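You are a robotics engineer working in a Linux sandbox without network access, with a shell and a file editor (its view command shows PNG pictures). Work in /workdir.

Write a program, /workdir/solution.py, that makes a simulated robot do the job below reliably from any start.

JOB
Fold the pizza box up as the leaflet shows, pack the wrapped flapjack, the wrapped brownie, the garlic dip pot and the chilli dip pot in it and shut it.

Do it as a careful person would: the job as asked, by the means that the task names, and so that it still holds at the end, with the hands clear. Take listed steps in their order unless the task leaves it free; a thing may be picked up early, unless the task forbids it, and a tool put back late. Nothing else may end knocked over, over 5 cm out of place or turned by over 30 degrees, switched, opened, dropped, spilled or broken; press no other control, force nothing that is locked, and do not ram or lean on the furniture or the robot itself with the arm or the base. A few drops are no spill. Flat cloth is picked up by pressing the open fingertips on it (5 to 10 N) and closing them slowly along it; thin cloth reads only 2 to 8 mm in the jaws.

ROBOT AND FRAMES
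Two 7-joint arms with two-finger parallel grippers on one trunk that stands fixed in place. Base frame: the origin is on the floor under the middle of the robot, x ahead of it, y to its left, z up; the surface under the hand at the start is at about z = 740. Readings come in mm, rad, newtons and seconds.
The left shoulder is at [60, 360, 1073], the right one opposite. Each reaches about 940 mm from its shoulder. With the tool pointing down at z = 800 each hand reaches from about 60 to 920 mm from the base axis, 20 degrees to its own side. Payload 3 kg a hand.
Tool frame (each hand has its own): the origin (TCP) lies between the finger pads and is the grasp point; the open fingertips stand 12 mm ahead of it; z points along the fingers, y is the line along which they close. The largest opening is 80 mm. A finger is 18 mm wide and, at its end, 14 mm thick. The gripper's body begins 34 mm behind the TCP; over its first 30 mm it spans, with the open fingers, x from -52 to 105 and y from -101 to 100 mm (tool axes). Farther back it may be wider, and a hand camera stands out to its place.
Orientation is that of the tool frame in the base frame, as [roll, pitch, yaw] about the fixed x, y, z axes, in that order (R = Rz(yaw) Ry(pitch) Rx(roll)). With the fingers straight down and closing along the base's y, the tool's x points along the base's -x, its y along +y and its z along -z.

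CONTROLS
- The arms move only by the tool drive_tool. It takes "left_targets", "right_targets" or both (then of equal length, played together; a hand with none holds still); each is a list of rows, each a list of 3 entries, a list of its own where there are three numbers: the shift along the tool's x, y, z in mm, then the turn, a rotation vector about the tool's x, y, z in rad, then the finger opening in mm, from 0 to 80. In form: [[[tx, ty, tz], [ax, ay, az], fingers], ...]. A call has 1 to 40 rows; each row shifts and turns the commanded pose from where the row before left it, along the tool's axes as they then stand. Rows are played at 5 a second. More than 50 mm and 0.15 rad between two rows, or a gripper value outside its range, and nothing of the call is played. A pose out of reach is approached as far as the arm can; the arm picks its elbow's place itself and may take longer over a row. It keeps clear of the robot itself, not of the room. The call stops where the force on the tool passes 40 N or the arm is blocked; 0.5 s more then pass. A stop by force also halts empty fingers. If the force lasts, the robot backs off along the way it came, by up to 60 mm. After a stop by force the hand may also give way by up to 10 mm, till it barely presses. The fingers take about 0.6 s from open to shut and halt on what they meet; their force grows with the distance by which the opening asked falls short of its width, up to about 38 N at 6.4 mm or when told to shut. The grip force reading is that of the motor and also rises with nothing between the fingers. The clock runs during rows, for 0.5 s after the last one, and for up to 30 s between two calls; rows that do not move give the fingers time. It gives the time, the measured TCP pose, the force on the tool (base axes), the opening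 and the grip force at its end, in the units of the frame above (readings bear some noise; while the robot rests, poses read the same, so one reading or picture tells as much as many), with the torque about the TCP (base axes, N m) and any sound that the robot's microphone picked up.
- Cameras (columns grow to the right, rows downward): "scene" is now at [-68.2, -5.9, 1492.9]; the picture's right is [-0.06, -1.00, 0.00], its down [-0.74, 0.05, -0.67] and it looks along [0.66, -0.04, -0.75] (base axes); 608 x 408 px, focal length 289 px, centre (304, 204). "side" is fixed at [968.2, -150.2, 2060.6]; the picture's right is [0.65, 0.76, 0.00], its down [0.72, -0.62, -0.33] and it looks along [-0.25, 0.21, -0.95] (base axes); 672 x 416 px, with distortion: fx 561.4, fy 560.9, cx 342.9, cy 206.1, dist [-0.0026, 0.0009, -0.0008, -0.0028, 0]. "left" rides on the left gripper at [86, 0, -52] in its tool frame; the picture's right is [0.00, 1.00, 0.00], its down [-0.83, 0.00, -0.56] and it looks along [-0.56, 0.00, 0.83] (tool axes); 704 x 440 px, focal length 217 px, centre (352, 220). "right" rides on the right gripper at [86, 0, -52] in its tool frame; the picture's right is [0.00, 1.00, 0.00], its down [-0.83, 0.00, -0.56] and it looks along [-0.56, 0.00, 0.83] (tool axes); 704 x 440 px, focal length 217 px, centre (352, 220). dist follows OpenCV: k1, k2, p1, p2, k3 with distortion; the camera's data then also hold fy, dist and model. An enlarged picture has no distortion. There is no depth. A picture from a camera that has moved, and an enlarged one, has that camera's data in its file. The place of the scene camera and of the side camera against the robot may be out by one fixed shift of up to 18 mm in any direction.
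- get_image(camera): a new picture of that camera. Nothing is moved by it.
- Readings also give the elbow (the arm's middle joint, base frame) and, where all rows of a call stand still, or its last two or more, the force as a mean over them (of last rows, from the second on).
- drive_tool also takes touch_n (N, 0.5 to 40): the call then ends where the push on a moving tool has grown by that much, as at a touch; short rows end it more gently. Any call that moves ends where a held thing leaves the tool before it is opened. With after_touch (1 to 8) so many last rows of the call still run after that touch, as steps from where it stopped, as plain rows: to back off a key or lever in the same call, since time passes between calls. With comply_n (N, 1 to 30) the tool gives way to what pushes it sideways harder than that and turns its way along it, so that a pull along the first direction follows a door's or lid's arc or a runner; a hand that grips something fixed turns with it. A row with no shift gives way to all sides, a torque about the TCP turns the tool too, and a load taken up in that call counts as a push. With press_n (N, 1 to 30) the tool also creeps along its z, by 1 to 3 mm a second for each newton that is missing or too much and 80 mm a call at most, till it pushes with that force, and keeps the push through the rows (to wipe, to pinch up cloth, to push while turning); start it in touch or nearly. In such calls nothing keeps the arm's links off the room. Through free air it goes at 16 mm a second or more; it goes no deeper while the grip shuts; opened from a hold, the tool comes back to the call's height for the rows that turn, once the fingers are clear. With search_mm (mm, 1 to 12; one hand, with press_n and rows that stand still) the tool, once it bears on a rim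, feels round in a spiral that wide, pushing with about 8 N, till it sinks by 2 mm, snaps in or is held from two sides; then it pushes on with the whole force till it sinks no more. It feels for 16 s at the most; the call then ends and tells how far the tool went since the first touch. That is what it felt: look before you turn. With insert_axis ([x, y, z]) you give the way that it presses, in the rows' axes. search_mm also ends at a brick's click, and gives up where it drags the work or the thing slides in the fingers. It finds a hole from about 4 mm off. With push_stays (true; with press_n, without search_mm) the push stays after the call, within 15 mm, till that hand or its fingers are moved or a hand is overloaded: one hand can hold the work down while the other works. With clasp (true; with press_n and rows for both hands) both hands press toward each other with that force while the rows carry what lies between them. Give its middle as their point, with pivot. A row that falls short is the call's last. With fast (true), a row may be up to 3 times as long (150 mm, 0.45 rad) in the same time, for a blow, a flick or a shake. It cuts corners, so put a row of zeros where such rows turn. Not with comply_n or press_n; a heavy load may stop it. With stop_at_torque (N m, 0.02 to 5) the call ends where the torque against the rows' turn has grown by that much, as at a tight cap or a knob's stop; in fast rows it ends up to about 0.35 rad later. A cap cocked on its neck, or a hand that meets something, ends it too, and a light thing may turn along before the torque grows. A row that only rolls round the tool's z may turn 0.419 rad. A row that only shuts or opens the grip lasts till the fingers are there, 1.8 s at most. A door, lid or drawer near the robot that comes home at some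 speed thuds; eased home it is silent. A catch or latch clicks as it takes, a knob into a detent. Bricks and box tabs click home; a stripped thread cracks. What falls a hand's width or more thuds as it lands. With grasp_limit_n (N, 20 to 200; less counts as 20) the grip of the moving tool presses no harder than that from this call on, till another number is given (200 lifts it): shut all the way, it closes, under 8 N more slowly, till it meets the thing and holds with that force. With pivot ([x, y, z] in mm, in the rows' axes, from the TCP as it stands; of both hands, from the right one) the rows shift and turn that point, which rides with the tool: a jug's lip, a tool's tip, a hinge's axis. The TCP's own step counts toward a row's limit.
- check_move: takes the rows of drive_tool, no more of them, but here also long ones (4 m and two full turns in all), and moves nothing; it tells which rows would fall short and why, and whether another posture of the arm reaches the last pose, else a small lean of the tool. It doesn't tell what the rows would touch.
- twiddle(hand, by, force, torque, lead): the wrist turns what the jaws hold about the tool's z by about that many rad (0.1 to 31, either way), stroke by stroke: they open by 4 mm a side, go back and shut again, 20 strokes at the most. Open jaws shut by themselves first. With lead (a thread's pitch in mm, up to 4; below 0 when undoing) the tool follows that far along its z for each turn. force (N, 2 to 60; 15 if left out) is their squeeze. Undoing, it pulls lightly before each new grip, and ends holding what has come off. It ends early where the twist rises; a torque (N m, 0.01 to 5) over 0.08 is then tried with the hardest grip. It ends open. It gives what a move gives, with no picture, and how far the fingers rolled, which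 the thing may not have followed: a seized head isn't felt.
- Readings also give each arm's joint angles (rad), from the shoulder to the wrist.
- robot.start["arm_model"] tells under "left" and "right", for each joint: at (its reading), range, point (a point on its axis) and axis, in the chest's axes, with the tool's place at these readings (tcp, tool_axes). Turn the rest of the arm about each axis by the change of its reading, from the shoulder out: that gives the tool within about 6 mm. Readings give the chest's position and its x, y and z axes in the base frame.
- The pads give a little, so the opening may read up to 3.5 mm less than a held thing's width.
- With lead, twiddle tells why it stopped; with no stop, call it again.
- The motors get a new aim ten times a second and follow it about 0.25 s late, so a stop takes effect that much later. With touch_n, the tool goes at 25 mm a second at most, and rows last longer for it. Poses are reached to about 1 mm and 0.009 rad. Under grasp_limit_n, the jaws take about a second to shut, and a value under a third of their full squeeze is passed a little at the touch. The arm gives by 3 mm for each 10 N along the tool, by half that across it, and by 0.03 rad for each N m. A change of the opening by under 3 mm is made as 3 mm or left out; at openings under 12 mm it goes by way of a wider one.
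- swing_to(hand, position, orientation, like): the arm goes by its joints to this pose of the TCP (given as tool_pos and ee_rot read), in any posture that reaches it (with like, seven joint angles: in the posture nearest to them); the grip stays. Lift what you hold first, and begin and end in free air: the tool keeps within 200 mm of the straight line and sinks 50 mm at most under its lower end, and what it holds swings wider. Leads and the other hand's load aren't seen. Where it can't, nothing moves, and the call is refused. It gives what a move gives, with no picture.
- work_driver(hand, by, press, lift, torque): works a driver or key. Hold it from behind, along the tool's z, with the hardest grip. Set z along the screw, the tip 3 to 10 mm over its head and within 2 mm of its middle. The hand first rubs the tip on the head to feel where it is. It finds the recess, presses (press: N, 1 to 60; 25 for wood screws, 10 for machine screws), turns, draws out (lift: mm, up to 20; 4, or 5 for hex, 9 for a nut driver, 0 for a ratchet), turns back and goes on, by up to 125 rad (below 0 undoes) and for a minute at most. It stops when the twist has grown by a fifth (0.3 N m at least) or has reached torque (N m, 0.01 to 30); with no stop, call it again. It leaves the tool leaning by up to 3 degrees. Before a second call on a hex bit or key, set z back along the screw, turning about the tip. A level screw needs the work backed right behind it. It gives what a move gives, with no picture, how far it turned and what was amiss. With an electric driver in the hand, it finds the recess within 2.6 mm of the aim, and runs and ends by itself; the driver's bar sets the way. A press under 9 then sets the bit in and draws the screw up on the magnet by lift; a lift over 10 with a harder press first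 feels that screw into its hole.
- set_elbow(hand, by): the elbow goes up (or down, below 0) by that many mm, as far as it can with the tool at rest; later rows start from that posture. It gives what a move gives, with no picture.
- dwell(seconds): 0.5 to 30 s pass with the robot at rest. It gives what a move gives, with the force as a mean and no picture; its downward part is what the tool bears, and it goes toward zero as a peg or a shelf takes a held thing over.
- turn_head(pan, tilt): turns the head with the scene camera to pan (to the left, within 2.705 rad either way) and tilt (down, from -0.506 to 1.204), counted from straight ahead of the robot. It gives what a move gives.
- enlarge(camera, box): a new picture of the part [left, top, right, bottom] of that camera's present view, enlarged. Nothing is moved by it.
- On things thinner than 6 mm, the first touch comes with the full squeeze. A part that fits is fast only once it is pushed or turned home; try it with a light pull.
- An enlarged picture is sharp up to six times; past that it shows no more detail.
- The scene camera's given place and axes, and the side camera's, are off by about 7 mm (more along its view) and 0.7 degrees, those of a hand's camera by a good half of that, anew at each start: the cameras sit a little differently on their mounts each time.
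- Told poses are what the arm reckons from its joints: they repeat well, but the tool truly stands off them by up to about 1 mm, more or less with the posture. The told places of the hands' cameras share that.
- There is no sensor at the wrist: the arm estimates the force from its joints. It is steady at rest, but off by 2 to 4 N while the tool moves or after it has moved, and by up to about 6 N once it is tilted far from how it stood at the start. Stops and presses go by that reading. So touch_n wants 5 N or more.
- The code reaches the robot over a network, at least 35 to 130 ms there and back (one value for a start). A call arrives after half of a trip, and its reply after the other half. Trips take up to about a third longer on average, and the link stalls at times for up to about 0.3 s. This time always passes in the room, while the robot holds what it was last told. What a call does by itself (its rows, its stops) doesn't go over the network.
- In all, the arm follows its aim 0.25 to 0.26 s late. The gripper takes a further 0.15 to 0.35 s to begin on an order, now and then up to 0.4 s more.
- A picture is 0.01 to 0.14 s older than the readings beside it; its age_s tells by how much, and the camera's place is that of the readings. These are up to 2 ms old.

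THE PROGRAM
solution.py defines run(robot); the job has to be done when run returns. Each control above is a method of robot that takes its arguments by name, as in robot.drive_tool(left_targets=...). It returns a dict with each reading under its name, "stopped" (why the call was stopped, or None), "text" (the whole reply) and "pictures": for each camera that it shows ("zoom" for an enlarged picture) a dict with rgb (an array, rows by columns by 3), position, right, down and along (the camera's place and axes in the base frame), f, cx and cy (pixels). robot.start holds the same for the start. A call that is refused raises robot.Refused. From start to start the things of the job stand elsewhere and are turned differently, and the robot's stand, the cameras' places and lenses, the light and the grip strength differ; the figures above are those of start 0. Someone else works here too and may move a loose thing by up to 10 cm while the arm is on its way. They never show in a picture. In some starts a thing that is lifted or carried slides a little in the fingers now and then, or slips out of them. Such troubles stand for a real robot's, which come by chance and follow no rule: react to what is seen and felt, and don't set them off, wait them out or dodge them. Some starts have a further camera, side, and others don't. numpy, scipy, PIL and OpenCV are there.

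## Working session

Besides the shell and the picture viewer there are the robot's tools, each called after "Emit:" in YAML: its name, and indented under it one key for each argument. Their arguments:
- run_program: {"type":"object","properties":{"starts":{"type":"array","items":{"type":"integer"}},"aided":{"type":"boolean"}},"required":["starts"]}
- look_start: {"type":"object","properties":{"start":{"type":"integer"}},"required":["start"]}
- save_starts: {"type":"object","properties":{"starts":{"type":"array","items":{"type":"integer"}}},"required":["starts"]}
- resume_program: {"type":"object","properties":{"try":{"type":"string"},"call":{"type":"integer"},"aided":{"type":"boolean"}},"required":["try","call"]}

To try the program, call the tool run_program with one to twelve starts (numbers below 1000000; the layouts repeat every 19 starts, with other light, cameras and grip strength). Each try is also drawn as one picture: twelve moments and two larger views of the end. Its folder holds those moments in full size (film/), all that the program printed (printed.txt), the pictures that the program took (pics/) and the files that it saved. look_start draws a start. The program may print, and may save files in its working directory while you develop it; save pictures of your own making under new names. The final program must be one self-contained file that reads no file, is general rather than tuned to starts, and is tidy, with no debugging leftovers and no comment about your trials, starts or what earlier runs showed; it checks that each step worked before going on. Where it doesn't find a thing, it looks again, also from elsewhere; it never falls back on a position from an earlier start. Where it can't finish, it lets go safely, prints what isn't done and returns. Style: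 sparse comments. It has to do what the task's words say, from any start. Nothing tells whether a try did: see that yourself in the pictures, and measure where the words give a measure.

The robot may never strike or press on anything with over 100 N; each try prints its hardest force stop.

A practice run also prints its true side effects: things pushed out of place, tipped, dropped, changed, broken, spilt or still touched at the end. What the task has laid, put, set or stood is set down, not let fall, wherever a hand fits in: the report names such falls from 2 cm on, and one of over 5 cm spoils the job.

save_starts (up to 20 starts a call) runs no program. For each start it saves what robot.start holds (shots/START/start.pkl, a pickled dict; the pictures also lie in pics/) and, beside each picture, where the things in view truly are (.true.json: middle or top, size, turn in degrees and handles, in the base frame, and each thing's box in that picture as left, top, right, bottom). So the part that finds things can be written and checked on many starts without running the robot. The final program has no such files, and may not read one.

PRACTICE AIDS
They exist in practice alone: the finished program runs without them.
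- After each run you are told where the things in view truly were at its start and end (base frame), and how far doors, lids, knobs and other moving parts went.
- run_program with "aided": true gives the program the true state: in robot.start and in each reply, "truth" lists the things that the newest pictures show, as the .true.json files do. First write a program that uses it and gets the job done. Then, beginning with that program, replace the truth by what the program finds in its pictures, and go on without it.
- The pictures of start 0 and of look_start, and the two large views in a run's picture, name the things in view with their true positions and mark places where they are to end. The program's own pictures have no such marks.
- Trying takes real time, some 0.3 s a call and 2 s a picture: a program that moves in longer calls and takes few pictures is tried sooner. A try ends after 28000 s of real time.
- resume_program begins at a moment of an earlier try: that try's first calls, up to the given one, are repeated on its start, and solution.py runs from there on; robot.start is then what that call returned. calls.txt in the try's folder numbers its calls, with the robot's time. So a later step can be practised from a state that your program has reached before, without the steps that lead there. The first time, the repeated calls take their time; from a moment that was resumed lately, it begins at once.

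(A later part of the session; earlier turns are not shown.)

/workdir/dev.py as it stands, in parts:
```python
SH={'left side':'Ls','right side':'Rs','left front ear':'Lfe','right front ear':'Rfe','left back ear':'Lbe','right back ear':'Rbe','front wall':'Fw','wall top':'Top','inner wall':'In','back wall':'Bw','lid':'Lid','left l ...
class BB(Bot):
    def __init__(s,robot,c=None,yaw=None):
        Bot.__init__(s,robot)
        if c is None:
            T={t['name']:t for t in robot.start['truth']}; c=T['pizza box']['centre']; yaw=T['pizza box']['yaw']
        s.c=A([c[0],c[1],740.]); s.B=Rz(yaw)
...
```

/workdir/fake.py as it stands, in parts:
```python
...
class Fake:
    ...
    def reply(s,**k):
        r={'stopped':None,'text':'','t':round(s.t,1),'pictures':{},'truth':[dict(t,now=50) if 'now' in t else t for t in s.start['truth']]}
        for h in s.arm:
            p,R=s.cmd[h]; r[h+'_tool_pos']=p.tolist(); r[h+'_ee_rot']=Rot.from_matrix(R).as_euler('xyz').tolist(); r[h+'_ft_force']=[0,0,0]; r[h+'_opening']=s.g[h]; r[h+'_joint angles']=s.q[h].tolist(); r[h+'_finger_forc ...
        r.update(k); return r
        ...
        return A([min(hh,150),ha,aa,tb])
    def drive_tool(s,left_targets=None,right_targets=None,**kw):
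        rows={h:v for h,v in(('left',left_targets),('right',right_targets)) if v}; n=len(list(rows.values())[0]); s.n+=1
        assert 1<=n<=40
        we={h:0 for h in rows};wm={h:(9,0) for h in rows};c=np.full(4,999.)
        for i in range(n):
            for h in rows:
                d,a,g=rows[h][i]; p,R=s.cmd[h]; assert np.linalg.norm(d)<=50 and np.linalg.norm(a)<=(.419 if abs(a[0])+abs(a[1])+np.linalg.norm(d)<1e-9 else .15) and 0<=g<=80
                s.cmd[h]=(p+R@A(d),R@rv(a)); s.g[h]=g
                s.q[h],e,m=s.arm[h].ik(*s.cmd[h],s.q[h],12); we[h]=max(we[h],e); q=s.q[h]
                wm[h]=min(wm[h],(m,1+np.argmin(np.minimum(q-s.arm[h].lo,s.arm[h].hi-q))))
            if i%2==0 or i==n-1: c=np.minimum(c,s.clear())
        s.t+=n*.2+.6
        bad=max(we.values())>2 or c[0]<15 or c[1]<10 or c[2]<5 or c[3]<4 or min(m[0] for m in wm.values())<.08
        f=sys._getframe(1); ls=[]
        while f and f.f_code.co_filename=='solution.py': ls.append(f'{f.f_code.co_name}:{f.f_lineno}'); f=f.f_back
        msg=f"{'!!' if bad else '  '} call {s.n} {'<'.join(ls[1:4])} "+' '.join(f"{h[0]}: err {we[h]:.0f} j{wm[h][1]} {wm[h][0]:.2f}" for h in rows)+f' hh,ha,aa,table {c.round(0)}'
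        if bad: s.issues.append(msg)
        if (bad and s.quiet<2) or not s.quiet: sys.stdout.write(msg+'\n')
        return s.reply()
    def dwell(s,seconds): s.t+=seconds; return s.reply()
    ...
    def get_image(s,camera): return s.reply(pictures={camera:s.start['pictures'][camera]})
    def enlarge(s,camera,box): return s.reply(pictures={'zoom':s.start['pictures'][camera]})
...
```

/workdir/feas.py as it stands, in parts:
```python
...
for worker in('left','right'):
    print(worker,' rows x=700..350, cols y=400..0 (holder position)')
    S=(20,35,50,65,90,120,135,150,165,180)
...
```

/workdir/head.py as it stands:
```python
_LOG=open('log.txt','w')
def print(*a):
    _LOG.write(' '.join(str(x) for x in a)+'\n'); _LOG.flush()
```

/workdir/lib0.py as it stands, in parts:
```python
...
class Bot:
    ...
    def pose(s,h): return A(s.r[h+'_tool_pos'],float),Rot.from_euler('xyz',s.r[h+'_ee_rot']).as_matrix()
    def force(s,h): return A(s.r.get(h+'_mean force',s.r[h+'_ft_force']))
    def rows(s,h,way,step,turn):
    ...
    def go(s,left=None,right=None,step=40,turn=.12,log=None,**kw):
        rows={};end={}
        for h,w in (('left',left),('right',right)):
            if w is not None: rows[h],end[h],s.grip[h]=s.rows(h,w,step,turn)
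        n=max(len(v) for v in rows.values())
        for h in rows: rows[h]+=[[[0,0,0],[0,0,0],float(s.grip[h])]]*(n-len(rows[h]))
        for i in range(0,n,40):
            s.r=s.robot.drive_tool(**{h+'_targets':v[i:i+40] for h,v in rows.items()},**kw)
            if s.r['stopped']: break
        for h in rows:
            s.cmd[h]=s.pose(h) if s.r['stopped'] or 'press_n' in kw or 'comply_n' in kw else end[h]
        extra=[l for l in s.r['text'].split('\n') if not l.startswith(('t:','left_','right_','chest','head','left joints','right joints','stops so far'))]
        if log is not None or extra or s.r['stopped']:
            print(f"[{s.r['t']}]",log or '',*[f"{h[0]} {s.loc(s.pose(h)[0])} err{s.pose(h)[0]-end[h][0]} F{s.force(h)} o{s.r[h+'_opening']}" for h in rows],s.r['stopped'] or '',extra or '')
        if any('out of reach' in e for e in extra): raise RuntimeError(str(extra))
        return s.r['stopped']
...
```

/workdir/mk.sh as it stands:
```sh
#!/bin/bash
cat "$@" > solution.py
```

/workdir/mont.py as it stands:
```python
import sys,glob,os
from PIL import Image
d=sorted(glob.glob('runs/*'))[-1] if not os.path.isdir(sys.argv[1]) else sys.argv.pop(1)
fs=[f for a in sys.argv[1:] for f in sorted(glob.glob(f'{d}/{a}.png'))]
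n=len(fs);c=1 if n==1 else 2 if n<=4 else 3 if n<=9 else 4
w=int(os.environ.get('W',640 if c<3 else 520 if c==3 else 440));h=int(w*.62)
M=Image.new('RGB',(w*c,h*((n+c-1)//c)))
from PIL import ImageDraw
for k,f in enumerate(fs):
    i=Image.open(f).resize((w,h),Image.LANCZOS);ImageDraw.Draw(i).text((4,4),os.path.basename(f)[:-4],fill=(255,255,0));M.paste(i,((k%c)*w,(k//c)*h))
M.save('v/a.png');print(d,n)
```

```bash
cd /workdir
cat > lib1.py <<'EOF'
import numpy as np, cv2
from scipy.spatial.transform import Rotation as Rot
from PIL import Image
np.set_printoptions(precision=1,suppress=True,linewidth=200)
A=np.array
def rv(v): return Rot.from_rotvec(np.asarray(v,float)).as_matrix()
def rvec(R): return Rot.from_matrix(R).as_rotvec()
def Rx(d): return rv([np.radians(d),0,0])
def Ry(d): return rv([0,np.radians(d),0])
def Rz(d): return rv([0,0,np.radians(d)])
def sin(d): return np.sin(np.radians(d))
def cos(d): return np.cos(np.radians(d))
def unit(v): v=np.asarray(v,float); return v/np.linalg.norm(v)
def wrap(d): return (d+180)%360-180
DOWN=np.diag([-1.,1,-1])
HANDS=('left','right'); OTHER={'left':'right','right':'left'}
TIP=(0,0,12)
def T(head,lean=0,toward=None):
    R=Rz(head+180)@DOWN
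    if toward is None: toward=head
    return Rz(toward)@Ry(lean)@Rz(-toward)@R
def project(c,P):
    d=np.asarray(P,float)-c['position']; z=d@c['along']
    return np.stack([c['cx']+c['f']*(d@c['right'])/z,c['cy']+c['f']*(d@c['down'])/z],-1)
class Frame:
    def __init__(s,o,yaw): s.o=A(o,float); s.yaw=yaw; s.R=Rz(yaw)
    def pt(s,p): return s.o+np.asarray(p,float)@s.R.T
    def loc(s,P): return (np.asarray(P,float)-s.o)@s.R
    def sub(s,x,y,yaw=0): return Frame(s.pt((x,y,0)),s.yaw+yaw)
    def __call__(s,p,R,g=None,at=TIP):
        R=s.R@R
        return (s.pt(p)-R@A(at,float),R,g)
STILL=[(None,None,None)]
class Bot:
    def __init__(s,robot):
        s.robot=robot; s.r=robot.start; s.cmd={}; s.grip={}; s.n=0; s.F=Frame((0,0,0),0)
        for h in HANDS:
            s.cmd[h]=s.pose(h); s.grip[h]=float(np.clip(round(s.r[h+'_opening']),0,80))
    def pose(s,h): return A(s.r[h+'_tool_pos'],float),Rot.from_euler('xyz',s.r[h+'_ee_rot']).as_matrix()
    def point(s,h,at=TIP): p,R=s.pose(h); return p+R@A(at,float)
    def force(s,h): return A(s.r.get(h+'_mean force',s.r[h+'_ft_force']))
    def rows(s,h,way,step,turn):
        p,R=s.cmd[h]; g=s.grip[h]; out=[]
        for q,Q,g2 in way:
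            q=p if q is None else q; Q=R if Q is None else Q; g=g if g2 is None else g2
            v=rvec(R.T@Q); n=max(1,int(np.ceil(max(np.linalg.norm(q-p)/step,np.linalg.norm(v)/turn)-1e-6)))
            out+=[[((R@rv(v*i/n)).T@(q-p)/n).tolist(),(v/n).tolist(),float(g)] for i in range(n)]
            p,R=q,Q
        return out,(p,R),g
    def go(s,ways,step=45,turn=.145,log=None,**kw):
        rows={};end={}
        for h,w in ways.items(): rows[h],end[h],s.grip[h]=s.rows(h,w,step,turn)
        n=max(len(v) for v in rows.values())
        for h in rows: rows[h]+=[[[0,0,0],[0,0,0],float(s.grip[h])]]*(n-len(rows[h]))
        for i in range(0,n,40):
            s.n+=1; s.r=s.robot.drive_tool(**{h+'_targets':v[i:i+40] for h,v in rows.items()},**kw)
            if s.r['stopped']: break
        for h in rows:
            s.cmd[h]=s.pose(h) if s.r['stopped'] or 'press_n' in kw or 'comply_n' in kw else end[h]
        extra=[l for l in s.r['text'].split('\n') if not l.startswith(('t:','left_','right_','chest','head','left joints','right joints','stops so far'))]
        if log is not None or extra or s.r['stopped']:
            print(f"[{s.n} {s.r['t']}]",log or '',*[f"{h[0]} {s.F.loc(s.point(h))} e{(s.pose(h)[0]-end[h][0])@s.F.R} F{s.force(h)@s.F.R} o{s.r[h+'_opening']:.0f}" for h in rows],s.r['stopped'] or '',extra or '',angles(s))
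        if any('out of reach' in e for e in extra): raise RuntimeError(str(extra))
        return s.r['stopped']
    def wait(s,t): s.n+=1; s.r=s.robot.dwell(seconds=t)
    def pic(s,cam,name=None):
        s.n+=1; r=s.robot.get_image(camera=cam); p=r['pictures'][cam]; s.r['truth']=r.get('truth')
        if name: Image.fromarray(p['rgb']).save(name+'.png')
        return p
    def zoom(s,cam,box,name=None):
        s.n+=1; r=s.robot.enlarge(camera=cam,box=[float(b) for b in box]); p=r['pictures']['zoom']; s.r['truth']=r.get('truth')
        if name: Image.fromarray(p['rgb']).save(name+'.png')
        return p
    def press(s,h,n=27):
        R=s.cmd[h][1]
        s.go({h:STILL*7},press_n=n,push_stays=True,insert_axis=(R.T@[0,0,-1]).tolist(),log='press')
    def rise(s,hands,z):
        way={}
        for h in hands:
            p,R=s.cmd[h]; up=max(0,z-(p+R@TIP)[2])
            way[h]=[(p+[0,0,up*.4],R,None),(p+[0,0,up],R,None)]
        s.go(way)
        for h in hands:
            if np.linalg.norm(s.pose(h)[0]-s.cmd[h][0])>2: print('resync',h,s.pose(h)[0]-s.cmd[h][0]); s.cmd[h]=s.pose(h)
    def turnway(s,h,goal):
        """waypoints to the goal, turning the way the wrist can go"""
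        (p,R),(q,Q,g)=s.cmd[h],goal; mid=115 if h=='left' else 245
        a,b=[mid+wrap(np.degrees(np.arctan2(-M[0,1],M[1,1]))+180-mid) for M in(R,Q)]
        if abs(a-b)<120: return [goal]
        return [((p+q)/2,T((a+b)/2),g),goal]
SH={'left side':'Ls','right side':'Rs','left front ear':'Lfe','right front ear':'Rfe','left back ear':'Lbe','right back ear':'Rbe','front wall':'Fw','wall top':'Top','inner wall':'In','back wall':'Bw','lid':'Lid','left lid wing':'Lw','right lid wing':'Rw','lid flap':'Fl'}
LAST={}
def angles(b,all=False):
    o=[]
    for t in b.r.get('truth') or []:
        k=SH.get(t['name'][10:])
        if k and (abs(t['now']-LAST.get(k,0))>.7 or all): o.append(f"{k}={t['now']}"); LAST[k]=t['now']
        if t['name']=='pizza box':
            v=(*t['centre'],t['yaw'],t['tilt'])
            if all or np.abs(A(v)-LAST.get('box',0)).max()>1.5: o.append(str(v)); LAST['box']=A(v)
    return ' '.join(o)
def true_box(b):
    if 'FAKE' in globals() and 'box' in LAST and b.n: return b.F
    t=[t for t in b.r['truth'] if t['name']=='pizza box'][0]
    b.F=Frame((*t['centre'][:2],740),t['yaw']); LAST.setdefault('box',A((*t['centre'],t['yaw'],t['tilt'])))
    return b.F
def view(b,name,cam='side',at=(0,0,20),size=200):
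    c=CAMS.get(cam) or b.pic(cam)
    if cam=='side': CAMS[cam]=c
    P=b.F.pt(at); u,v=project(c,P); w=c['f']*size/((P-c['position'])@c['along']); H,Wd=c['rgb'].shape[:2]
    b.zoom(cam,[max(0,u-w),max(0,v-w*.62),min(Wd,u+w),min(H,v+w*.62)],name)
CAMS={}
EOF
cat > ops1.py <<'EOF'
def travel(b,goals,z=75):
    """lift, cross over, and come down on the goals"""
    b.rise(list(goals),740+z); way={}
    for h,(p,R,g) in goals.items():
        top=p+[0,0,max(0,740+z-(p+R@TIP)[2])]
        way[h]=b.turnway(h,(top,R,g))+[(p,R,g)]
    b.go(way)
def fold(b,F,worker,w,m,holdat,top,lean=8,hold=4):
    """F: origin on the crease where the finger works, x outward"""
    holder=OTHER[worker]; at=(-8.5,40*m,12); R0=T(10*m); R1=Ry(20)@R0
    rel=b.F.loc(F.o),F.yaw-b.F.yaw
    travel(b,{holder:F((holdat,0,6),T(180,lean),0),worker:F((w+12,0,12),R0,80,at)})
    b.press(holder)
    F=true_box(b).sub(*rel[0][:2],rel[1])
    P=lambda a,r,R=R0,dz=0:F((r*cos(a),0,r*sin(a)+dz),R,80,at)
    b.go({worker:[F((w+6,0,5),R0,80,at),P(0,w+5,dz=-1),P(0,w,dz=-1),P(0,w-7,dz=-1)]+STILL},step=4,log='push')
    b.go({worker:[P(a,w-7,dz=1) for a in (5,10,16,23,31,40)]+STILL*2},log='lift')
    b.go({worker:[P(20,w+3),P(0,w+6,dz=3),P(0,w+4,dz=1),P(0,w-3,dz=1)]},step=12,log='under')
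    r=w-7
    way=[P(a,w-4,Ry(k)@R0,-5) for a,k in((18,0),(27,4),(38,10),(50,16))]+[P(a,r,R1) for a in np.linspace(62,top,7)]
    b.go({worker:way},log='over'); b.wait(hold); print(angles(b))
    b.go({worker:[P(a,r,R1) for a in np.linspace(top-15,65,4)]+[F((r+5,0,w),R1,80,at)]},log='back')
def ear(b,F,worker,e,top=150,hold=4):
    """F: origin at the foot of the ear's crease, x outward; the ear points along e*y"""
    R=T(0); way=[]
    def P(a,gap=0):
        d=A([-sin(a),e*cos(a)]); n=A([cos(a),e*sin(a)]); off=9.5*abs(n[0])+17*abs(n[1])+1.4+gap
        return F((*(A([3,0])+33*d+off*n),16),R,0)
    travel(b,{worker:P(0,10)},60)
    b.go({worker:[P(a) for a in np.linspace(0,top,9)]},log='ear'); b.wait(hold); print(angles(b))
    p,_,_=P(top-45)
    b.go({worker:[P(top-20),P(top-45),P(top-70,3)]},log='back')
def drag(b,h,goal,at=(0,0),head=0,n=16):
    F=b.F; R=T(head)
    travel(b,{h:F((*at,6),R,80)},75)
    b.go({h:STILL*5},press_n=n,log='press')
    p,Q=b.cmd[h]; way=[]
    turn=wrap(goal.yaw-F.yaw); k=int(max(abs(turn)/5,np.linalg.norm(goal.pt((*at,0))-F.pt((*at,0)))/8))+1
    for i in range(1,k+1):
        q=F.pt((*at,0))*(1-i/k)+goal.pt((*at,0))*i/k
        way.append((A([q[0],q[1],p[2]]),Rz(turn*i/k)@Q,80))
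    b.go({h:way},press_n=n,log='drag')
    b.rise([h],740+75)
    b.F=goal; true_box(b)
def sides(b):
    F=true_box(b)
    fold(b,F.sub(91.5,-72),'left',39.3,-1,-111,140)
    fold(b,b.F.sub(-91.5,-72,180),'right',39.3,1,-111,140)
def ears(b):
    for worker,yaw in (('right',180),('left',0)):
        S=true_box(b).sub(0,0,yaw); holder=OTHER[worker]
        travel(b,{holder:S((-50,0,6),T(180,3),0),worker:S((130,0,75),T(0),0)})
        b.press(holder); S=true_box(b).sub(0,0,yaw)
        for e in (1,-1): ear(b,S.sub(91.5,93.3*e),worker,e)
    b.rise(HANDS,900)
EOF
cat > e3.py <<'EOF'
def run(robot):
    b=Bot(robot); true_box(b)
    sides(b); print('== sides done',b.n)
    ears(b); print('== ears done',b.n)
    view(b,'v1'); print(angles(b,True))
EOF
./mk.sh head.py lib1.py ops1.py e3.py; python3 fake.py 7
```

```text
!! call 2 travel:122<fold:127<sides:162 l: err 0 j4 0.76 r: err 17 j2 0.27 hh,ha,aa,table [70. 75. 72. 47.]
!! call 3 press:79<fold:128<sides:162 r: err 11 j2 0.11 hh,ha,aa,table [70. 75. 70. 47.]
!! call 21 travel:122<ear:144<ears:169 r: err 17 j4 0.02 hh,ha,aa,table [80. 80. 76. 51.]
!! call 22 ear:145<ears:169<run:174 r: err 41 j4 0.00 hh,ha,aa,table [30. 50. 26. 51.]
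!! call 23 ear:147<ears:169<run:174 r: err 43 j2 0.48 hh,ha,aa,table [30. 50. 31. 51.]
!! call 24 rise:85<travel:118<ear:144 r: err 41 j2 0.51 hh,ha,aa,table [41. 53. 57. 51.]
!! call 26 ear:145<ears:169<run:174 r: err 0 j2 0.88 hh,ha,aa,table [ 30.   3. -18.  51.]
!! call 27 ear:147<ears:169<run:174 r: err 0 j2 0.89 hh,ha,aa,table [ 30.   2. -19.  51.]
!! call 28 rise:85<travel:118<ears:167 l: err 0 j4 0.84 r: err 0 j2 1.01 hh,ha,aa,table [40. 17. -3. 78.]
!! call 37 ear:145<ears:169<run:174 l: err 0 j2 0.90 hh,ha,aa,table [30. 20. -8. 51.]
!! call 38 ear:147<ears:169<run:174 l: err 0 j2 0.91 hh,ha,aa,table [30. 20. -7. 51.]
!! call 39 rise:85<ears:170<run:174 l: err 0 j2 0.97 r: err 0 j2 0.75 hh,ha,aa,table [40. 22.  4. 82.]
7 time 93 calls 39
```

```bash
cd /workdir && python3 - <<'EOF'
s=open('ops1.py').read()
s=s.replace("""    R=T(0); way=[]
""","""    R=T(0,20); H=(FINGER-TIP)@R.T; H=H[H[:,2]<24]
""").replace("off=9.5*abs(n[0])+17*abs(n[1])+1.4+gap","off=-(H[:,:2]@n).min()+1.4+gap").replace("T(180,3),0),worker:S((130,0,75),T(0),0)","T(180,6),0),worker:S((130,0,75),T(0,20),0)")
s="FINGER=A([[x*(8.7+.04*k),y*(14+.22*k),12-k] for x in(1,-1) for y in(1,-1) for k in range(0,46,3)])\n"+s
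open('ops1.py','w').write(s)
EOF
cat > e3.py <<'EOF'
def run(robot):
    b=Bot(robot); true_box(b)
    b.go({'right':[(A([450,-150,900.]),T(270),0)]})
    drag(b,'left',Frame((540,160,740),97))
    sides(b); print('== sides done',b.n)
    ears(b); print('== ears done',b.n)
    view(b,'v1'); print(angles(b,True))
EOF
./mk.sh head.py lib1.py ops1.py e3.py; python3 fake.py 7
```

```text
7 time 104 calls 45
```

Emit:
run_program:
  starts: [7]
  aided: true

```text
start 7: the program ran to its end; ended at 111 s after 53 calls; force stops 0; side effects: none; picture: runs/025_start7/film.png
truly, at the start (base frame, mm): pizza box middle [605.0, 203.0, 741.0], turned 90.0 degrees; wrapped flapjack middle [553.0, -177.0, 761.0], turned -30.0 degrees; pizza box inside top [603.0, 203.0, 743.0], turned 90.0 degrees; wrapped brownie middle [591.0, -110.0, 763.0], turned -30.0 degrees; garlic dip pot middle [476.0, -226.0, 765.0], turned -30.0 degrees; chilli dip pot middle [549.0, -268.0, 765.0], turned -30.0 degrees; pizza box back wall middle [488.0, 202.0, 741.0], turned to 0.0 degrees (shut 90.0, open 0.0); pizza box left back ear middle [489.0, 91.0, 741.0], turned to 0.0 degrees (shut 90.0, open 0.0); pizza box left side middle [605.0, 92.0, 741.0], turned to 0.0 degrees (shut 90.0, open 0.0); pizza box right back ear middle [489.0, 313.0, 741.0], turned to 0.0 degrees (shut 90.0, open 0.0); pizza box right side middle [604.0, 314.0, 741.0], turned to 0.0 degrees (shut 90.0, open 0.0); pizza box lid middle [377.0, 202.0, 741.0], turned to 0.0 degrees (shut 90.0, open 0.0); pizza box left lid wing middle [375.0, 100.0, 741.0], turned to 0.0 degrees (shut 90.0, open 0.0); pizza box front wall middle [721.0, 203.0, 741.0], turned to -0.0 degrees (shut 90.0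, open 0.0); pizza box right lid wing middle [374.0, 304.0, 741.0], turned to 0.0 degrees (shut 90.0, open 0.0); pizza box left front ear middle [722.0, 92.0, 741.0], turned to 0.0 degrees (shut 90.0, open 0.0)
truly, at the end (base frame, mm): pizza box middle [560.0, 164.0, 742.0], turned 93.0 degrees; wrapped flapjack middle [553.0, -177.0, 761.0], turned -30.0 degrees; pizza box inside top [558.0, 164.0, 743.0], turned 93.0 degrees; wrapped brownie middle [591.0, -110.0, 763.0], turned -30.0 degrees; garlic dip pot middle [476.0, -226.0, 765.0], turned -30.0 degrees; chilli dip pot middle [549.0, -268.0, 765.0], turned -30.0 degrees; pizza box left side middle [565.0, 53.0, 742.0], turned to 0.0 degrees (shut 90.0, open 0.0); pizza box right front ear middle [672.0, 281.0, 742.0], turned to 0.0 degrees (shut 90.0, open 0.0); pizza box front wall middle [676.0, 170.0, 742.0], turned to 0.0 degrees (shut 90.0, open 0.0); pizza box wall top middle [699.0, 171.0, 742.0], turned to -0.0 degrees (shut 90.0, open 0.0); pizza box inner wall middle [721.0, 172.0, 742.0], turned to -0.0 degrees (shut 90.0, open 0.0); pizza box back wall middle [444.0, 159.0, 741.0], turned to -0.0 degrees (shut 90.0, open 0.0); pizza box left front ear middle [683.0, 59.0, 742.0], turned to 0.0 degrees (shut 90.0, open 0.0); pizza box left back ear middle [450.0, 48.0, 742.0], turned to 0.0 degrees (shut 90.0, open 0.0); pizza box right side middle [554.0, 275.0, 742.0], turned to 0.0 degrees (shut 90.0, open 0.0); pizza box right back ear middle [439.0, 269.0, 742.0], turned to 0.0 degrees (shut 90.0, open 0.0)
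truly, parts that move: pizza box back wall turns from 90 (shut) to 0 (open) degrees: 0 at the start, 0 to 0 on the way, -0 at the end; pizza box left back ear turns from 90 (shut) to 0 (open) degrees: 0 at the start, 0 to 0 on the way, 0 at the end; pizza box left side turns from 90 (shut) to 0 (open) degrees: 0 at the start, 0 to 0.1 on the way, 0 at the end; pizza box right back ear turns from 90 (shut) to 0 (open) degrees: 0 at the start, 0 to 0 on the way, 0 at the end; pizza box right side turns from 90 (shut) to 0 (open) degrees: 0 at the start, 0 to 0 on the way, 0 at the end; pizza box lid turns from 90 (shut) to 0 (open) degrees: 0 at the start, 0 to 0 on the way, -0 at the end; pizza box left lid wing turns from 90 (shut) to 0 (open) degrees: 0 at the start, 0 to 0 on the way, 0 at the end; pizza box front wall turns from 90 (shut) to 0 (open) degrees: -0 at the start, -0 to -0 on the way, 0 at the end
```

```bash
cd /workdir; ./L 230; python3 mont.py 'v*' 2>/dev/null
```

```text
[4 8.4] press l [-0.3 -0.7  3.2] e[-0.3 -0.7 -2.8] F[ 1.   2.8 13.6] o80   
[5 10.9] drag l [-41.5  62.    3.3] e[ 1.5 -3.   0.1] F[ 3.7 -5.5 12.8] o79   (556.0, 163.0, 741.0, 93.0, 0)
resync left [-4.3 -0.9 -8.4]
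[9 17.3] press r [-19.1 -74.7   3.1] e[ 0.4 -2.6 -2.9] F[-5.8  5.2 20.7] o0   
[10 19.9] push l [ 130.8 -112.6    0.9] e[5.5 0.3 1.9] F[11.6 -1.4  1.3] o80   
[11 22.0] lift l [ 117.1 -112.8   23.7] e[-0.6  0.1  1.9] F[-1.2 -1.2 -2. ] o80   
[12 23.9] under l [ 129.  -112.7    3.4] e[-0.2  0.2  2.4] F[ 0.8 -1.   0.1] o80   
[13 26.7] over l [  67.8 -112.4   22.6] e[-0.3  0.5  2.3] F[-0.5 -0.6  0.2] o80   

[15 32.9] back l [ 129.5 -112.8   40.8] e[-0.6  0.1  2. ] F[-1.3 -1.9 -0.7] o80   
resync right [ -1.6  -1.1 -16. ]
[18 37.7] press l [ 19.3 -73.    4.2] e[-0.3 -0.9 -1.8] F[ 3.1  4.9 22.2] o0   
[19 40.3] push r [-130.7 -113.5   -0.4] e[-5.4 -0.7  0.6] F[-13.1   0.5   2.5] o80   
[20 42.4] lift r [-117.7 -112.4   22.6] e[-0.1  0.5  0.8] F[-0.4  0.1  0.4] o80   (558.0, 164.0, 741.0, 93.0, 0)
[21 44.2] under r [-130.  -113.6    2.8] e[-0.8 -0.7  1.8] F[-2.  -1.3  3.8] o80   
[22 46.9] over r [ -67.9 -112.9   21. ] e[ 0.2 -0.   0.7] F[-1.4 -0.8  1.5] o80   

[24 53.2] back r [-129.9 -113.1   39.2] e[ 0.1 -0.2  0.4] F[-0.5 -0.9  0.5] o80   
== sides done 24
resync left [ -0.4  -0.1 -12.3]
[27 58.0] press l [51.  -0.6  4.1] e[ 0.9 -0.5 -1.9] F[ 2.8  6.2 22.7] o0   
[30 63.6] ear r [-54.2 -78.2  16.5] e[0.1 0.2 0.5] F[-0.2 -0.7  0.4] o0   

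[32 69.3] back r [ -65.4 -122.1   16.5] e[ 0.6 -0.4  0.5] F[-0.9 -0.9  1.1] o0   
[35 74.7] ear r [-53.9  77.3  15.6] e[ 0.4 -1.1 -0.4] F[-1.1  0.9  0.5] o0   

[37 80.4] back r [-65.1 120.7  16.6] e[ 0.8 -0.9  0.6] F[ 0.2 -1.  -0.9] o0   
resync left [ -0.7   0.3 -11.8]
[40 85.7] press r [-47.9  -1.8   3.1] e[ 2.1 -1.7 -2.9] F[-4.4  5.8 21.4] o0   
[43 91.2] ear l [54.5 77.8 15.4] e[ 0.1 -0.5 -0.6] F[-1.6 -0.9 -1.9] o0   (560.0, 165.0, 741.0, 93.0, 0)

[45 96.9] back l [ 66.2 121.3  15.7] e[ 0.2 -0.3 -0.3] F[-1.2 -2.2 -0.8] o0   
[48 103.6] ear l [ 53.7 -79.3  15.9] e[-0.6 -0.9 -0.1] F[-2.8 -2.3 -0.6] o0   

[50 109.3] back l [  65.3 -122.5   16.2] e[-0.7 -0.8  0.2] F[-2.2 -0.9 -1. ] o0   
resync right [ -0.4  -0.9 -14.3]
== ears done 51
(560.0, 164.0, 742.0, 93.0, 0) Ls=0.0 Rfe=0.0 Fw=0.0 Top=-0.0 In=-0.0 Bw=-0.0 Lfe=0.0 Lbe=0.0 Rs=0.0 Rbe=0.0
runs/025_start7 1
```

```bash
cd /workdir && cat > e3.py <<'EOF'
def run(robot):
    b=Bot(robot); b.cmd['right']=b.pose('right')
    m=-1; w=39.3; worker='left'; at=(-8.5,40*m,12); R0=T(10*m)
    for d,z in ((7,-1),(7,-4),(10,-4)):
        F=true_box(b).sub(91.5,-72)
        P=lambda a,r,R=R0,dz=0:F((r*cos(a),0,r*sin(a)+dz),R,80,at)
        b.go({worker:[F((w+8,0,15),R0,80,at),F((w+6,0,5),R0,80,at),P(0,w+5,dz=z),P(0,w+1,dz=z)]+STILL*2},step=5,log=f'down {d} {z}')
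        b.go({worker:[P(0,w-d,dz=z)]+STILL*2},step=4,log='push')
        for a in (2,6,10,14,20):
            b.go({worker:[P(a,w-d)]},step=2,log=f'lift {a} {b.force("right")@F.R}')
            if a>8 and LAST.get('Rs',0)<2: break
        if LAST.get('Rs',0)>8: break
EOF
./mk.sh head.py lib1.py ops1.py e3.py
```

```text
(no output)
```

Emit:
resume_program:
  try: "025_start7"
  call: 9
  aided: true

```text
start 7: the program ran to its end; ended at 26 s after 7 calls; force stops 0; side effects: pizza box is still touched; pizza box right side is still touched; picture: runs/026_start7/film.png
truly, at the start (base frame, mm): pizza box middle [605.0, 203.0, 741.0], turned 90.0 degrees; wrapped flapjack middle [553.0, -177.0, 761.0], turned -30.0 degrees; pizza box inside top [603.0, 203.0, 743.0], turned 90.0 degrees; wrapped brownie middle [591.0, -110.0, 763.0], turned -30.0 degrees; garlic dip pot middle [476.0, -226.0, 765.0], turned -30.0 degrees; chilli dip pot middle [549.0, -268.0, 765.0], turned -30.0 degrees; pizza box back wall middle [488.0, 202.0, 741.0], turned to 0.0 degrees (shut 90.0, open 0.0); pizza box left back ear middle [489.0, 91.0, 741.0], turned to 0.0 degrees (shut 90.0, open 0.0); pizza box left side middle [605.0, 92.0, 741.0], turned to 0.0 degrees (shut 90.0, open 0.0); pizza box right back ear middle [489.0, 313.0, 741.0], turned to 0.0 degrees (shut 90.0, open 0.0); pizza box right side middle [604.0, 314.0, 741.0], turned to 0.0 degrees (shut 90.0, open 0.0); pizza box lid middle [377.0, 202.0, 741.0], turned to 0.0 degrees (shut 90.0, open 0.0); pizza box left lid wing middle [375.0, 100.0, 741.0], turned to 0.0 degrees (shut 90.0, open 0.0); pizza box front wall middle [721.0, 203.0, 741.0], turned to -0.0 degrees (shut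 90.0, open 0.0); pizza box right lid wing middle [374.0, 304.0, 741.0], turned to 0.0 degrees (shut 90.0, open 0.0); pizza box left front ear middle [722.0, 92.0, 741.0], turned to 0.0 degrees (shut 90.0, open 0.0)
truly, at the end (base frame, mm): pizza box middle [557.0, 163.0, 741.0], turned 93.0 degrees; wrapped flapjack middle [553.0, -177.0, 761.0], turned -30.0 degrees; pizza box inside top [555.0, 163.0, 743.0], turned 93.0 degrees; wrapped brownie middle [591.0, -110.0, 763.0], turned -30.0 degrees; garlic dip pot middle [476.0, -226.0, 765.0], turned -30.0 degrees; chilli dip pot middle [549.0, -268.0, 765.0], turned -30.0 degrees; pizza box right front ear middle [668.0, 279.0, 746.0], turned to 0.0 degrees (shut 90.0, open 0.0); pizza box front wall middle [673.0, 169.0, 742.0], turned to 0.0 degrees (shut 90.0, open 0.0); pizza box wall top middle [696.0, 170.0, 742.0], turned to -0.0 degrees (shut 90.0, open 0.0); pizza box inner wall middle [718.0, 171.0, 742.0], turned to -0.0 degrees (shut 90.0, open 0.0); pizza box left front ear middle [680.0, 58.0, 742.0], turned to 0.0 degrees (shut 90.0, open 0.0); pizza box right side middle [551.0, 274.0, 746.0], turned to 12.9 degrees (shut 90.0, open 0.0); pizza box left side middle [562.0, 52.0, 742.0], turned to 0.1 degrees (shut 90.0, open 0.0); pizza box back wall middle [441.0, 157.0, 742.0], turned to 0.0 degrees (shut 90.0, open 0.0); pizza box left back ear middle [447.0, 47.0, 742.0], turned to 0.0 degrees (shut 90.0, open 0.0); pizza box right back ear middle [436.0, 267.0, 746.0], turned to 0.0 degrees (shut 90.0, open 0.0)
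truly, parts that move: pizza box back wall turns from 90 (shut) to 0 (open) degrees: 0 at the start, 0 to 0 on the way, 0 at the end; pizza box left back ear turns from 90 (shut) to 0 (open) degrees: 0 at the start, 0 to 0 on the way, 0 at the end; pizza box left side turns from 90 (shut) to 0 (open) degrees: 0 at the start, 0 to 0.1 on the way, 0.1 at the end; pizza box right back ear turns from 90 (shut) to 0 (open) degrees: 0 at the start, 0 to 0 on the way, 0 at the end; pizza box right side turns from 90 (shut) to 0 (open) degrees: 0 at the start, 0 to 12.9 on the way, 12.9 at the end; pizza box lid turns from 90 (shut) to 0 (open) degrees: 0 at the start, 0 to 0 on the way, 0 at the end; pizza box left lid wing turns from 90 (shut) to 0 (open) degrees: 0 at the start, 0 to 0 on the way, 0 at the end; pizza box front wall turns from 90 (shut) to 0 (open) degrees: -0 at the start, -0 to -0 on the way, 0 at the end
```

```bash
cd /workdir; ./L 230; head -12 runs/025_start7/calls.txt
```

```text
[1 19.7] down 7 -1 l [ 134.2 -113.2    0.5] e[ 0.9 -0.3  1.5] F[1.1 0.  2.4] o80   
[2 21.0] push l [ 130.7 -113.9    0.5] e[ 5.4 -1.   1.5] F[11.1  0.5  5.7] o80   
[3 22.0] lift 2 [-7.2  6.7 26.9] l [ 130.2 -114.     0.7] e[ 4.9 -1.1 -0.4] F[ 8.8 -2.9 -0.7] o80   
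[4 22.9] lift 6 [-7.7  7.  27.3] l [ 130.3 -113.7    2.7] e[ 5.2 -0.8 -0.7] F[ 9.8 -3.  -2.7] o80   Rs=3.3
[5 23.9] lift 10 [-7.3  6.9 26.8] l [ 130.1 -113.8    4. ] e[ 5.3 -0.9 -1.6] F[ 9.4 -3.5 -4. ] o80   Rs=5.5
[6 24.8] lift 14 [-7.7  7.3 27.6] l [ 129.9 -113.3    6.4] e[ 5.5 -0.4 -1.4] F[ 9.7 -4.7 -3.4] o80   Rs=8.6
[7 25.8] lift 20 [-7.9  7.1 27.2] l [ 129.3 -113.3    9.2] e[ 5.9 -0.3 -1.8] F[10.6 -4.3 -5.6] o80   Rs=12.9
1 2.8 s drive_tool
2 3.7 s drive_tool
3 6.8 s drive_tool
4 8.4 s drive_tool
5 10.9 s drive_tool
6 11.9 s drive_tool
7 12.8 s drive_tool
8 15.4 s drive_tool
9 17.3 s drive_tool
10 19.9 s drive_tool
11 22.0 s drive_tool
12 23.9 s drive_tool
```

```bash
cd /workdir && python3 - <<'EOF'
s=open('lib1.py').read()
s=s.replace("""insert_axis=(R.T@[0,0,-1]).tolist(),log='press')
""","""insert_axis=(R.T@[0,0,-1]).tolist(),log='press')
        s.cmd[h][0][2]-=13
""")
open('lib1.py','w').write(s)
s=open('ops1.py').read()
a=s.index("    b.go({worker:[F((w+6,0,5)"); e=s.index("    r=w-7\n")
s=s[:a]+"""    for d in (9,11,12):
        b.go({worker:[F((w+6,0,5),R0,80,at),P(0,w+5,dz=-2),P(0,w,dz=-2),P(0,w-d,dz=-2)]+STILL},step=5,log='push')
        b.go({worker:[P(a,w-d) for a in np.arange(2,38,3.5)]},log='lift')
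        held=np.linalg.norm(b.pose(worker)[0]-b.cmd[worker][0])>4.5
        b.go({worker:[P(20,w+3),P(0,w+6,dz=3)]+([P(0,w+4,dz=-1),P(0,w-3,dz=-1)] if held else [])},step=12,log='under')
        if held or 'FAKE' in globals(): break
    else: raise RuntimeError('no lift')
"""+s[e:]
s=s.replace("    b.rise([h],740+75)\n    b.F=goal","    b.cmd[h][0][2]-=8; b.rise([h],740+75)\n    b.F=goal")
open('ops1.py','w').write(s)
EOF
cat > e3.py <<'EOF'
def run(robot):
    b=Bot(robot); true_box(b)
    sides(b); print('== sides done',b.n)
    ears(b); print('== ears done',b.n)
    view(b,'v1'); print(angles(b,True))
EOF
./mk.sh head.py lib1.py ops1.py e3.py
```

```text
(no output)
```

Emit:
resume_program:
  try: "025_start7"
  call: 6
  aided: true

```text
start 7: the program ran to its end; ended at 124 s after 53 calls; force stops 1, the hardest at 40 N; side effects: none; picture: runs/027_start7/film.png
truly, at the start (base frame, mm): pizza box middle [605.0, 203.0, 741.0], turned 90.0 degrees; wrapped flapjack middle [553.0, -177.0, 761.0], turned -30.0 degrees; pizza box inside top [603.0, 203.0, 743.0], turned 90.0 degrees; wrapped brownie middle [591.0, -110.0, 763.0], turned -30.0 degrees; garlic dip pot middle [476.0, -226.0, 765.0], turned -30.0 degrees; chilli dip pot middle [549.0, -268.0, 765.0], turned -30.0 degrees; pizza box back wall middle [488.0, 202.0, 741.0], turned to 0.0 degrees (shut 90.0, open 0.0); pizza box left back ear middle [489.0, 91.0, 741.0], turned to 0.0 degrees (shut 90.0, open 0.0); pizza box left side middle [605.0, 92.0, 741.0], turned to 0.0 degrees (shut 90.0, open 0.0); pizza box right back ear middle [489.0, 313.0, 741.0], turned to 0.0 degrees (shut 90.0, open 0.0); pizza box right side middle [604.0, 314.0, 741.0], turned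 to 0.0 degrees (shut 90.0, open 0.0); pizza box lid middle [377.0, 202.0, 741.0], turned to 0.0 degrees (shut 90.0, open 0.0); pizza box left lid wing middle [375.0, 100.0, 741.0], turned to 0.0 degrees (shut 90.0, open 0.0); pizza box front wall middle [721.0, 203.0, 741.0], turned to -0.0 degrees (shut 90.0, open 0.0); pizza box right lid wing middle [374.0, 304.0, 741.0], turned to 0.0 degrees (shut 90.0, open 0.0); pizza box left front ear middle [722.0, 92.0, 741.0], turned to 0.0 degrees (shut 90.0, open 0.0)
truly, at the end (base frame, mm): pizza box middle [512.0, 198.0, 742.0], turned 99.0 degrees; wrapped flapjack middle [553.0, -177.0, 761.0], turned -30.0 degrees; pizza box inside top [510.0, 198.0, 743.0], turned 99.0 degrees; wrapped brownie middle [591.0, -110.0, 763.0], turned -30.0 degrees; garlic dip pot middle [476.0, -226.0, 765.0], turned -30.0 degrees; chilli dip pot middle [549.0, -268.0, 765.0], turned -30.0 degrees; pizza box right front ear middle [609.0, 293.0, 764.0], turned to 44.7 degrees (shut 90.0, open 0.0); pizza box left side middle [527.0, 103.0, 761.0], turned to 76.9 degrees (shut 90.0, open 0.0); pizza box inner wall middle [672.0, 223.0, 742.0], turned to 0.0 degrees (shut 90.0, open 0.0); pizza box wall top middle [649.0, 220.0, 742.0], turned to 0.0 degrees (shut 90.0, open 0.0); pizza box front wall middle [627.0, 216.0, 742.0], turned to 0.0 degrees (shut 90.0, open 0.0); pizza box left front ear middle [643.0, 122.0, 761.0], turned to 1.3 degrees (shut 90.0, open 0.0); pizza box right side middle [497.0, 293.0, 761.0], turned to 77.7 degrees (shut 90.0, open 0.0); pizza box left back ear middle [413.0, 86.0, 760.0], turned to 1.3 degrees (shut 90.0, open 0.0); pizza box right back ear middle [401.0, 257.0, 765.0], turned to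 70.1 degrees (shut 90.0, open 0.0); pizza box back wall middle [397.0, 180.0, 741.0], turned to -0.0 degrees (shut 90.0, open 0.0)
truly, parts that move: pizza box back wall turns from 90 (shut) to 0 (open) degrees: 0 at the start, 0 to 0 on the way, -0 at the end; pizza box left back ear turns from 90 (shut) to 0 (open) degrees: 0 at the start, -0.8 to 1.3 on the way, 1.3 at the end; pizza box left side turns from 90 (shut) to 0 (open) degrees: 0 at the start, 0 to 134.6 on the way, 76.9 at the end; pizza box right back ear turns from 90 (shut) to 0 (open) degrees: 0 at the start, -2 to 126 on the way, 70.1 at the end; pizza box right side turns from 90 (shut) to 0 (open) degrees: 0 at the start, 0 to 135.3 on the way, 77.7 at the end; pizza box lid turns from 90 (shut) to 0 (open) degrees: 0 at the start, 0 to 0 on the way, -0 at the end; pizza box left lid wing turns from 90 (shut) to 0 (open) degrees: 0 at the start, 0 to 0 on the way, 0 at the end; pizza box front wall turns from 90 (shut) to 0 (open) degrees: -0 at the start, -0 to -0 on the way, 0 at the end
```

```bash
cd /workdir; ./L 230; python3 mont.py 'v*' 2>/dev/null
```

```text
[3 17.5] press r [-18.  -73.2   3.2] e[ 1.5 -1.1 -2.8] F[-5.3  5.3 20.6] o0   (557.0, 164.0, 741.0, 93.0, 0)
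[4 19.6] push l [ 131.1 -113.     0.6] e[ 7.7 -0.1  2.6] F[15.5  0.1  2.3] o80   
[5 22.4] lift l [ 117.8 -113.3   19.9] e[ 0.6 -0.4  1.7] F[-0.5 -0.5 -1.3] o80   Rs=3.1
[6 23.7] under l [ 138.3 -112.5    5.2] e[0.1 0.4 2.2] F[-1.  -1.5 -0.4] o80   
[7 25.9] push l [ 130.4 -113.     0.7] e[ 9.  -0.1  2.7] F[16.4  0.5  2.2] o80   
[8 28.6] lift l [ 124.8 -113.4   18.5] e[ 9.1 -0.5  1.5] F[16.5  1.4  0.4] o80   Rs=31.3
[9 30.4] under l [ 130.1 -112.9    1.4] e[0.8 0.  2.4] F[ 1.4 -0.4 -1.6] o80   Rs=11.4
[10 33.1] over l [  70.  -113.5   24.8] e[ 1.9 -0.7  4.5] F[4.7 1.3 6. ] o80   (559.0, 164.0, 741.0, 92.0, 0) Rfe=-0.8 Rs=134.7 Rbe=-0.8
Rfe=-2.1 Rbe=-2.0
[12 39.4] back l [ 129.8 -112.2   40.5] e[-0.3  0.7  1.7] F[-2.3 -2.4 -1.9] o80   Rfe=-1.3 Rs=77.6
resync right [-0.6 -1.  -3.4]
[15 44.9] press l [ 19.3 -72.4   4.1] e[-0.2 -0.4 -1.9] F[ 0.3  5.6 22.7] o0   
[16 47.0] push r [-130.  -114.3   -0.6] e[-6.7 -1.5  1.4] F[-16.5   0.7   6.6] o80   
[17 50.5] lift r [-116.6 -112.8   18. ] e[ 0.6  0.  -0.2] F[0.  0.1 2.6] o80   (560.0, 166.0, 741.0, 93.0, 0) Ls=3.5
[18 51.9] under r [-138.3 -112.3    2.8] e[-0.1  0.6 -0.2] F[-0.5 -0.8 -0.5] o80   
[19 54.0] push r [-128.5 -113.8   -0.6] e[-7.2 -1.   1.4] F[-17.6   1.7   6.3] o80   
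[20 56.8] lift r [-124.3 -113.7   13.8] e[-8.7 -0.9 -3.2] F[-15.6  -1.5   0.6] o80   Ls=25.9
[21 58.5] under r [-129.  -112.1   -0.6] e[0.2 0.8 0.4] F[-2.8  0.1  2.1] o80   Ls=7.5
[22 61.3] over r [ -70.  -113.1   22. ] e[-1.9 -0.3  1.7] F[-5.8  0.3  4.2] o80   Ls=134.2
Lfe=-0.8 Lbe=-0.8
[24 67.5] back r [-129.1 -112.6   38.9] e[1.  0.2 0.1] F[-0.8 -1.1  0.3] o80   Ls=77.2
== sides done 24
[27 70.9] press l [51.1  0.   4.5] e[ 1.1 -0.  -1.5] F[-0.6 -0.5  3.1] o6 stopped in row 2 (left hand): the force on the tool passed its limit at 40 N (the readings are from after the stop); the commanded pose is now the measured 
[30 76.4] ear r [-53.8 -77.2  16.8] e[0.4 1.2 0.7] F[-1.3 -0.7  0.8] o0   (536.0, 206.0, 741.0, 100.0, 0) Lfe=1.5

[32 82.2] back r [ -65.3 -121.2   16.3] e[0.7 0.5 0.2] F[ 0.5 -0.8  0.6] o0   
[35 87.6] ear r [-54.7  79.5  15.7] e[-0.4  1.1 -0.3] F[-0.9  0.   0.4] o0   (543.0, 225.0, 741.0, 97.0, 0) Lbe=1.3

[37 93.3] back r [-66.4 122.4  15.5] e[-0.5  0.7 -0.5] F[ 0.5 -0.4  0.3] o0   
resync left [ 0.2  0.2 12.8]
[40 98.1] press r [-48.2  -0.5   3. ] e[ 1.7 -0.4 -3. ] F[-5.1  6.  20.9] o0   
[43 103.8] ear l [52.7 95.7 16.6] e[-1.7 17.3  0.6] F[-1.1 -1.5  0.2] o0 stopped in row 9 (right hand): the arm was blocked (hand on something outside); the commanded pose is now the measured one ['the left forearm leant on someth
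Rbe=125.2 Rs=80.0
[45 109.8] back l [ 65.9 121.7  15.5] e[-0.1 -0.1 -0.5] F[-1.4 -2.4 -0.3] o0  ['the left forearm leant on something, up to 7 N'] (546.0, 227.0, 741.0, 96.0, 0) Rbe=73.9 Rs=75.7
[48 116.0] ear l [ 52.8 -77.3  16.3] e[-1.5  1.1  0.3] F[-1.8 -5.1  2.7] o0   (512.0, 198.0, 742.0, 99.0, 0) Rfe=80.3 Rs=91.4 Rbe=70.1

[50 121.7] back l [  64.9 -120.1   14.4] e[-1.   1.6 -1.6] F[-0.5 -1.6 -0.1] o0   Rfe=44.7 Rs=77.7
resync right [ 1.7 -0.3 12.9]
== ears done 51
(512.0, 198.0, 742.0, 99.0, 0) Rfe=44.7 Ls=76.9 In=0.0 Top=0.0 Fw=0.0 Lfe=1.3 Rs=77.7 Lbe=1.3 Rbe=70.1 Bw=-0.0
runs/027_start7 1
```

```bash
cd /workdir && ls runs/027_start7/film; grep -n "forearm" runs/027_start7/log.txt | cut -c200-600; grep "^\[27" runs/027_start7/log.txt | cut -c200-
```

```text
00_0s.png
01_12s.png
02_24s.png
03_30s.png
04_43s.png
05_57s.png
06_71s.png
07_82s.png
08_93s.png
09_100s.png
10_116s.png
11_124s.png
['the left forearm leant on something, up to 22 N', 'stopped in row 9 (right hand): the arm was blocked (hand on something outside); the commanded pose is now the measured one'] (546.0, 225.0, 741.0, 97.0, 0) Rbe=126.0 Rs=80.9

anded pose is now the measured one ['stopped in row 2 (left hand): the force on the tool passed its limit at 40 N (the readings are from after the stop); the commanded pose is now the measured one'] (562.0, 166.0, 741.0, 93.0, 0)
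```

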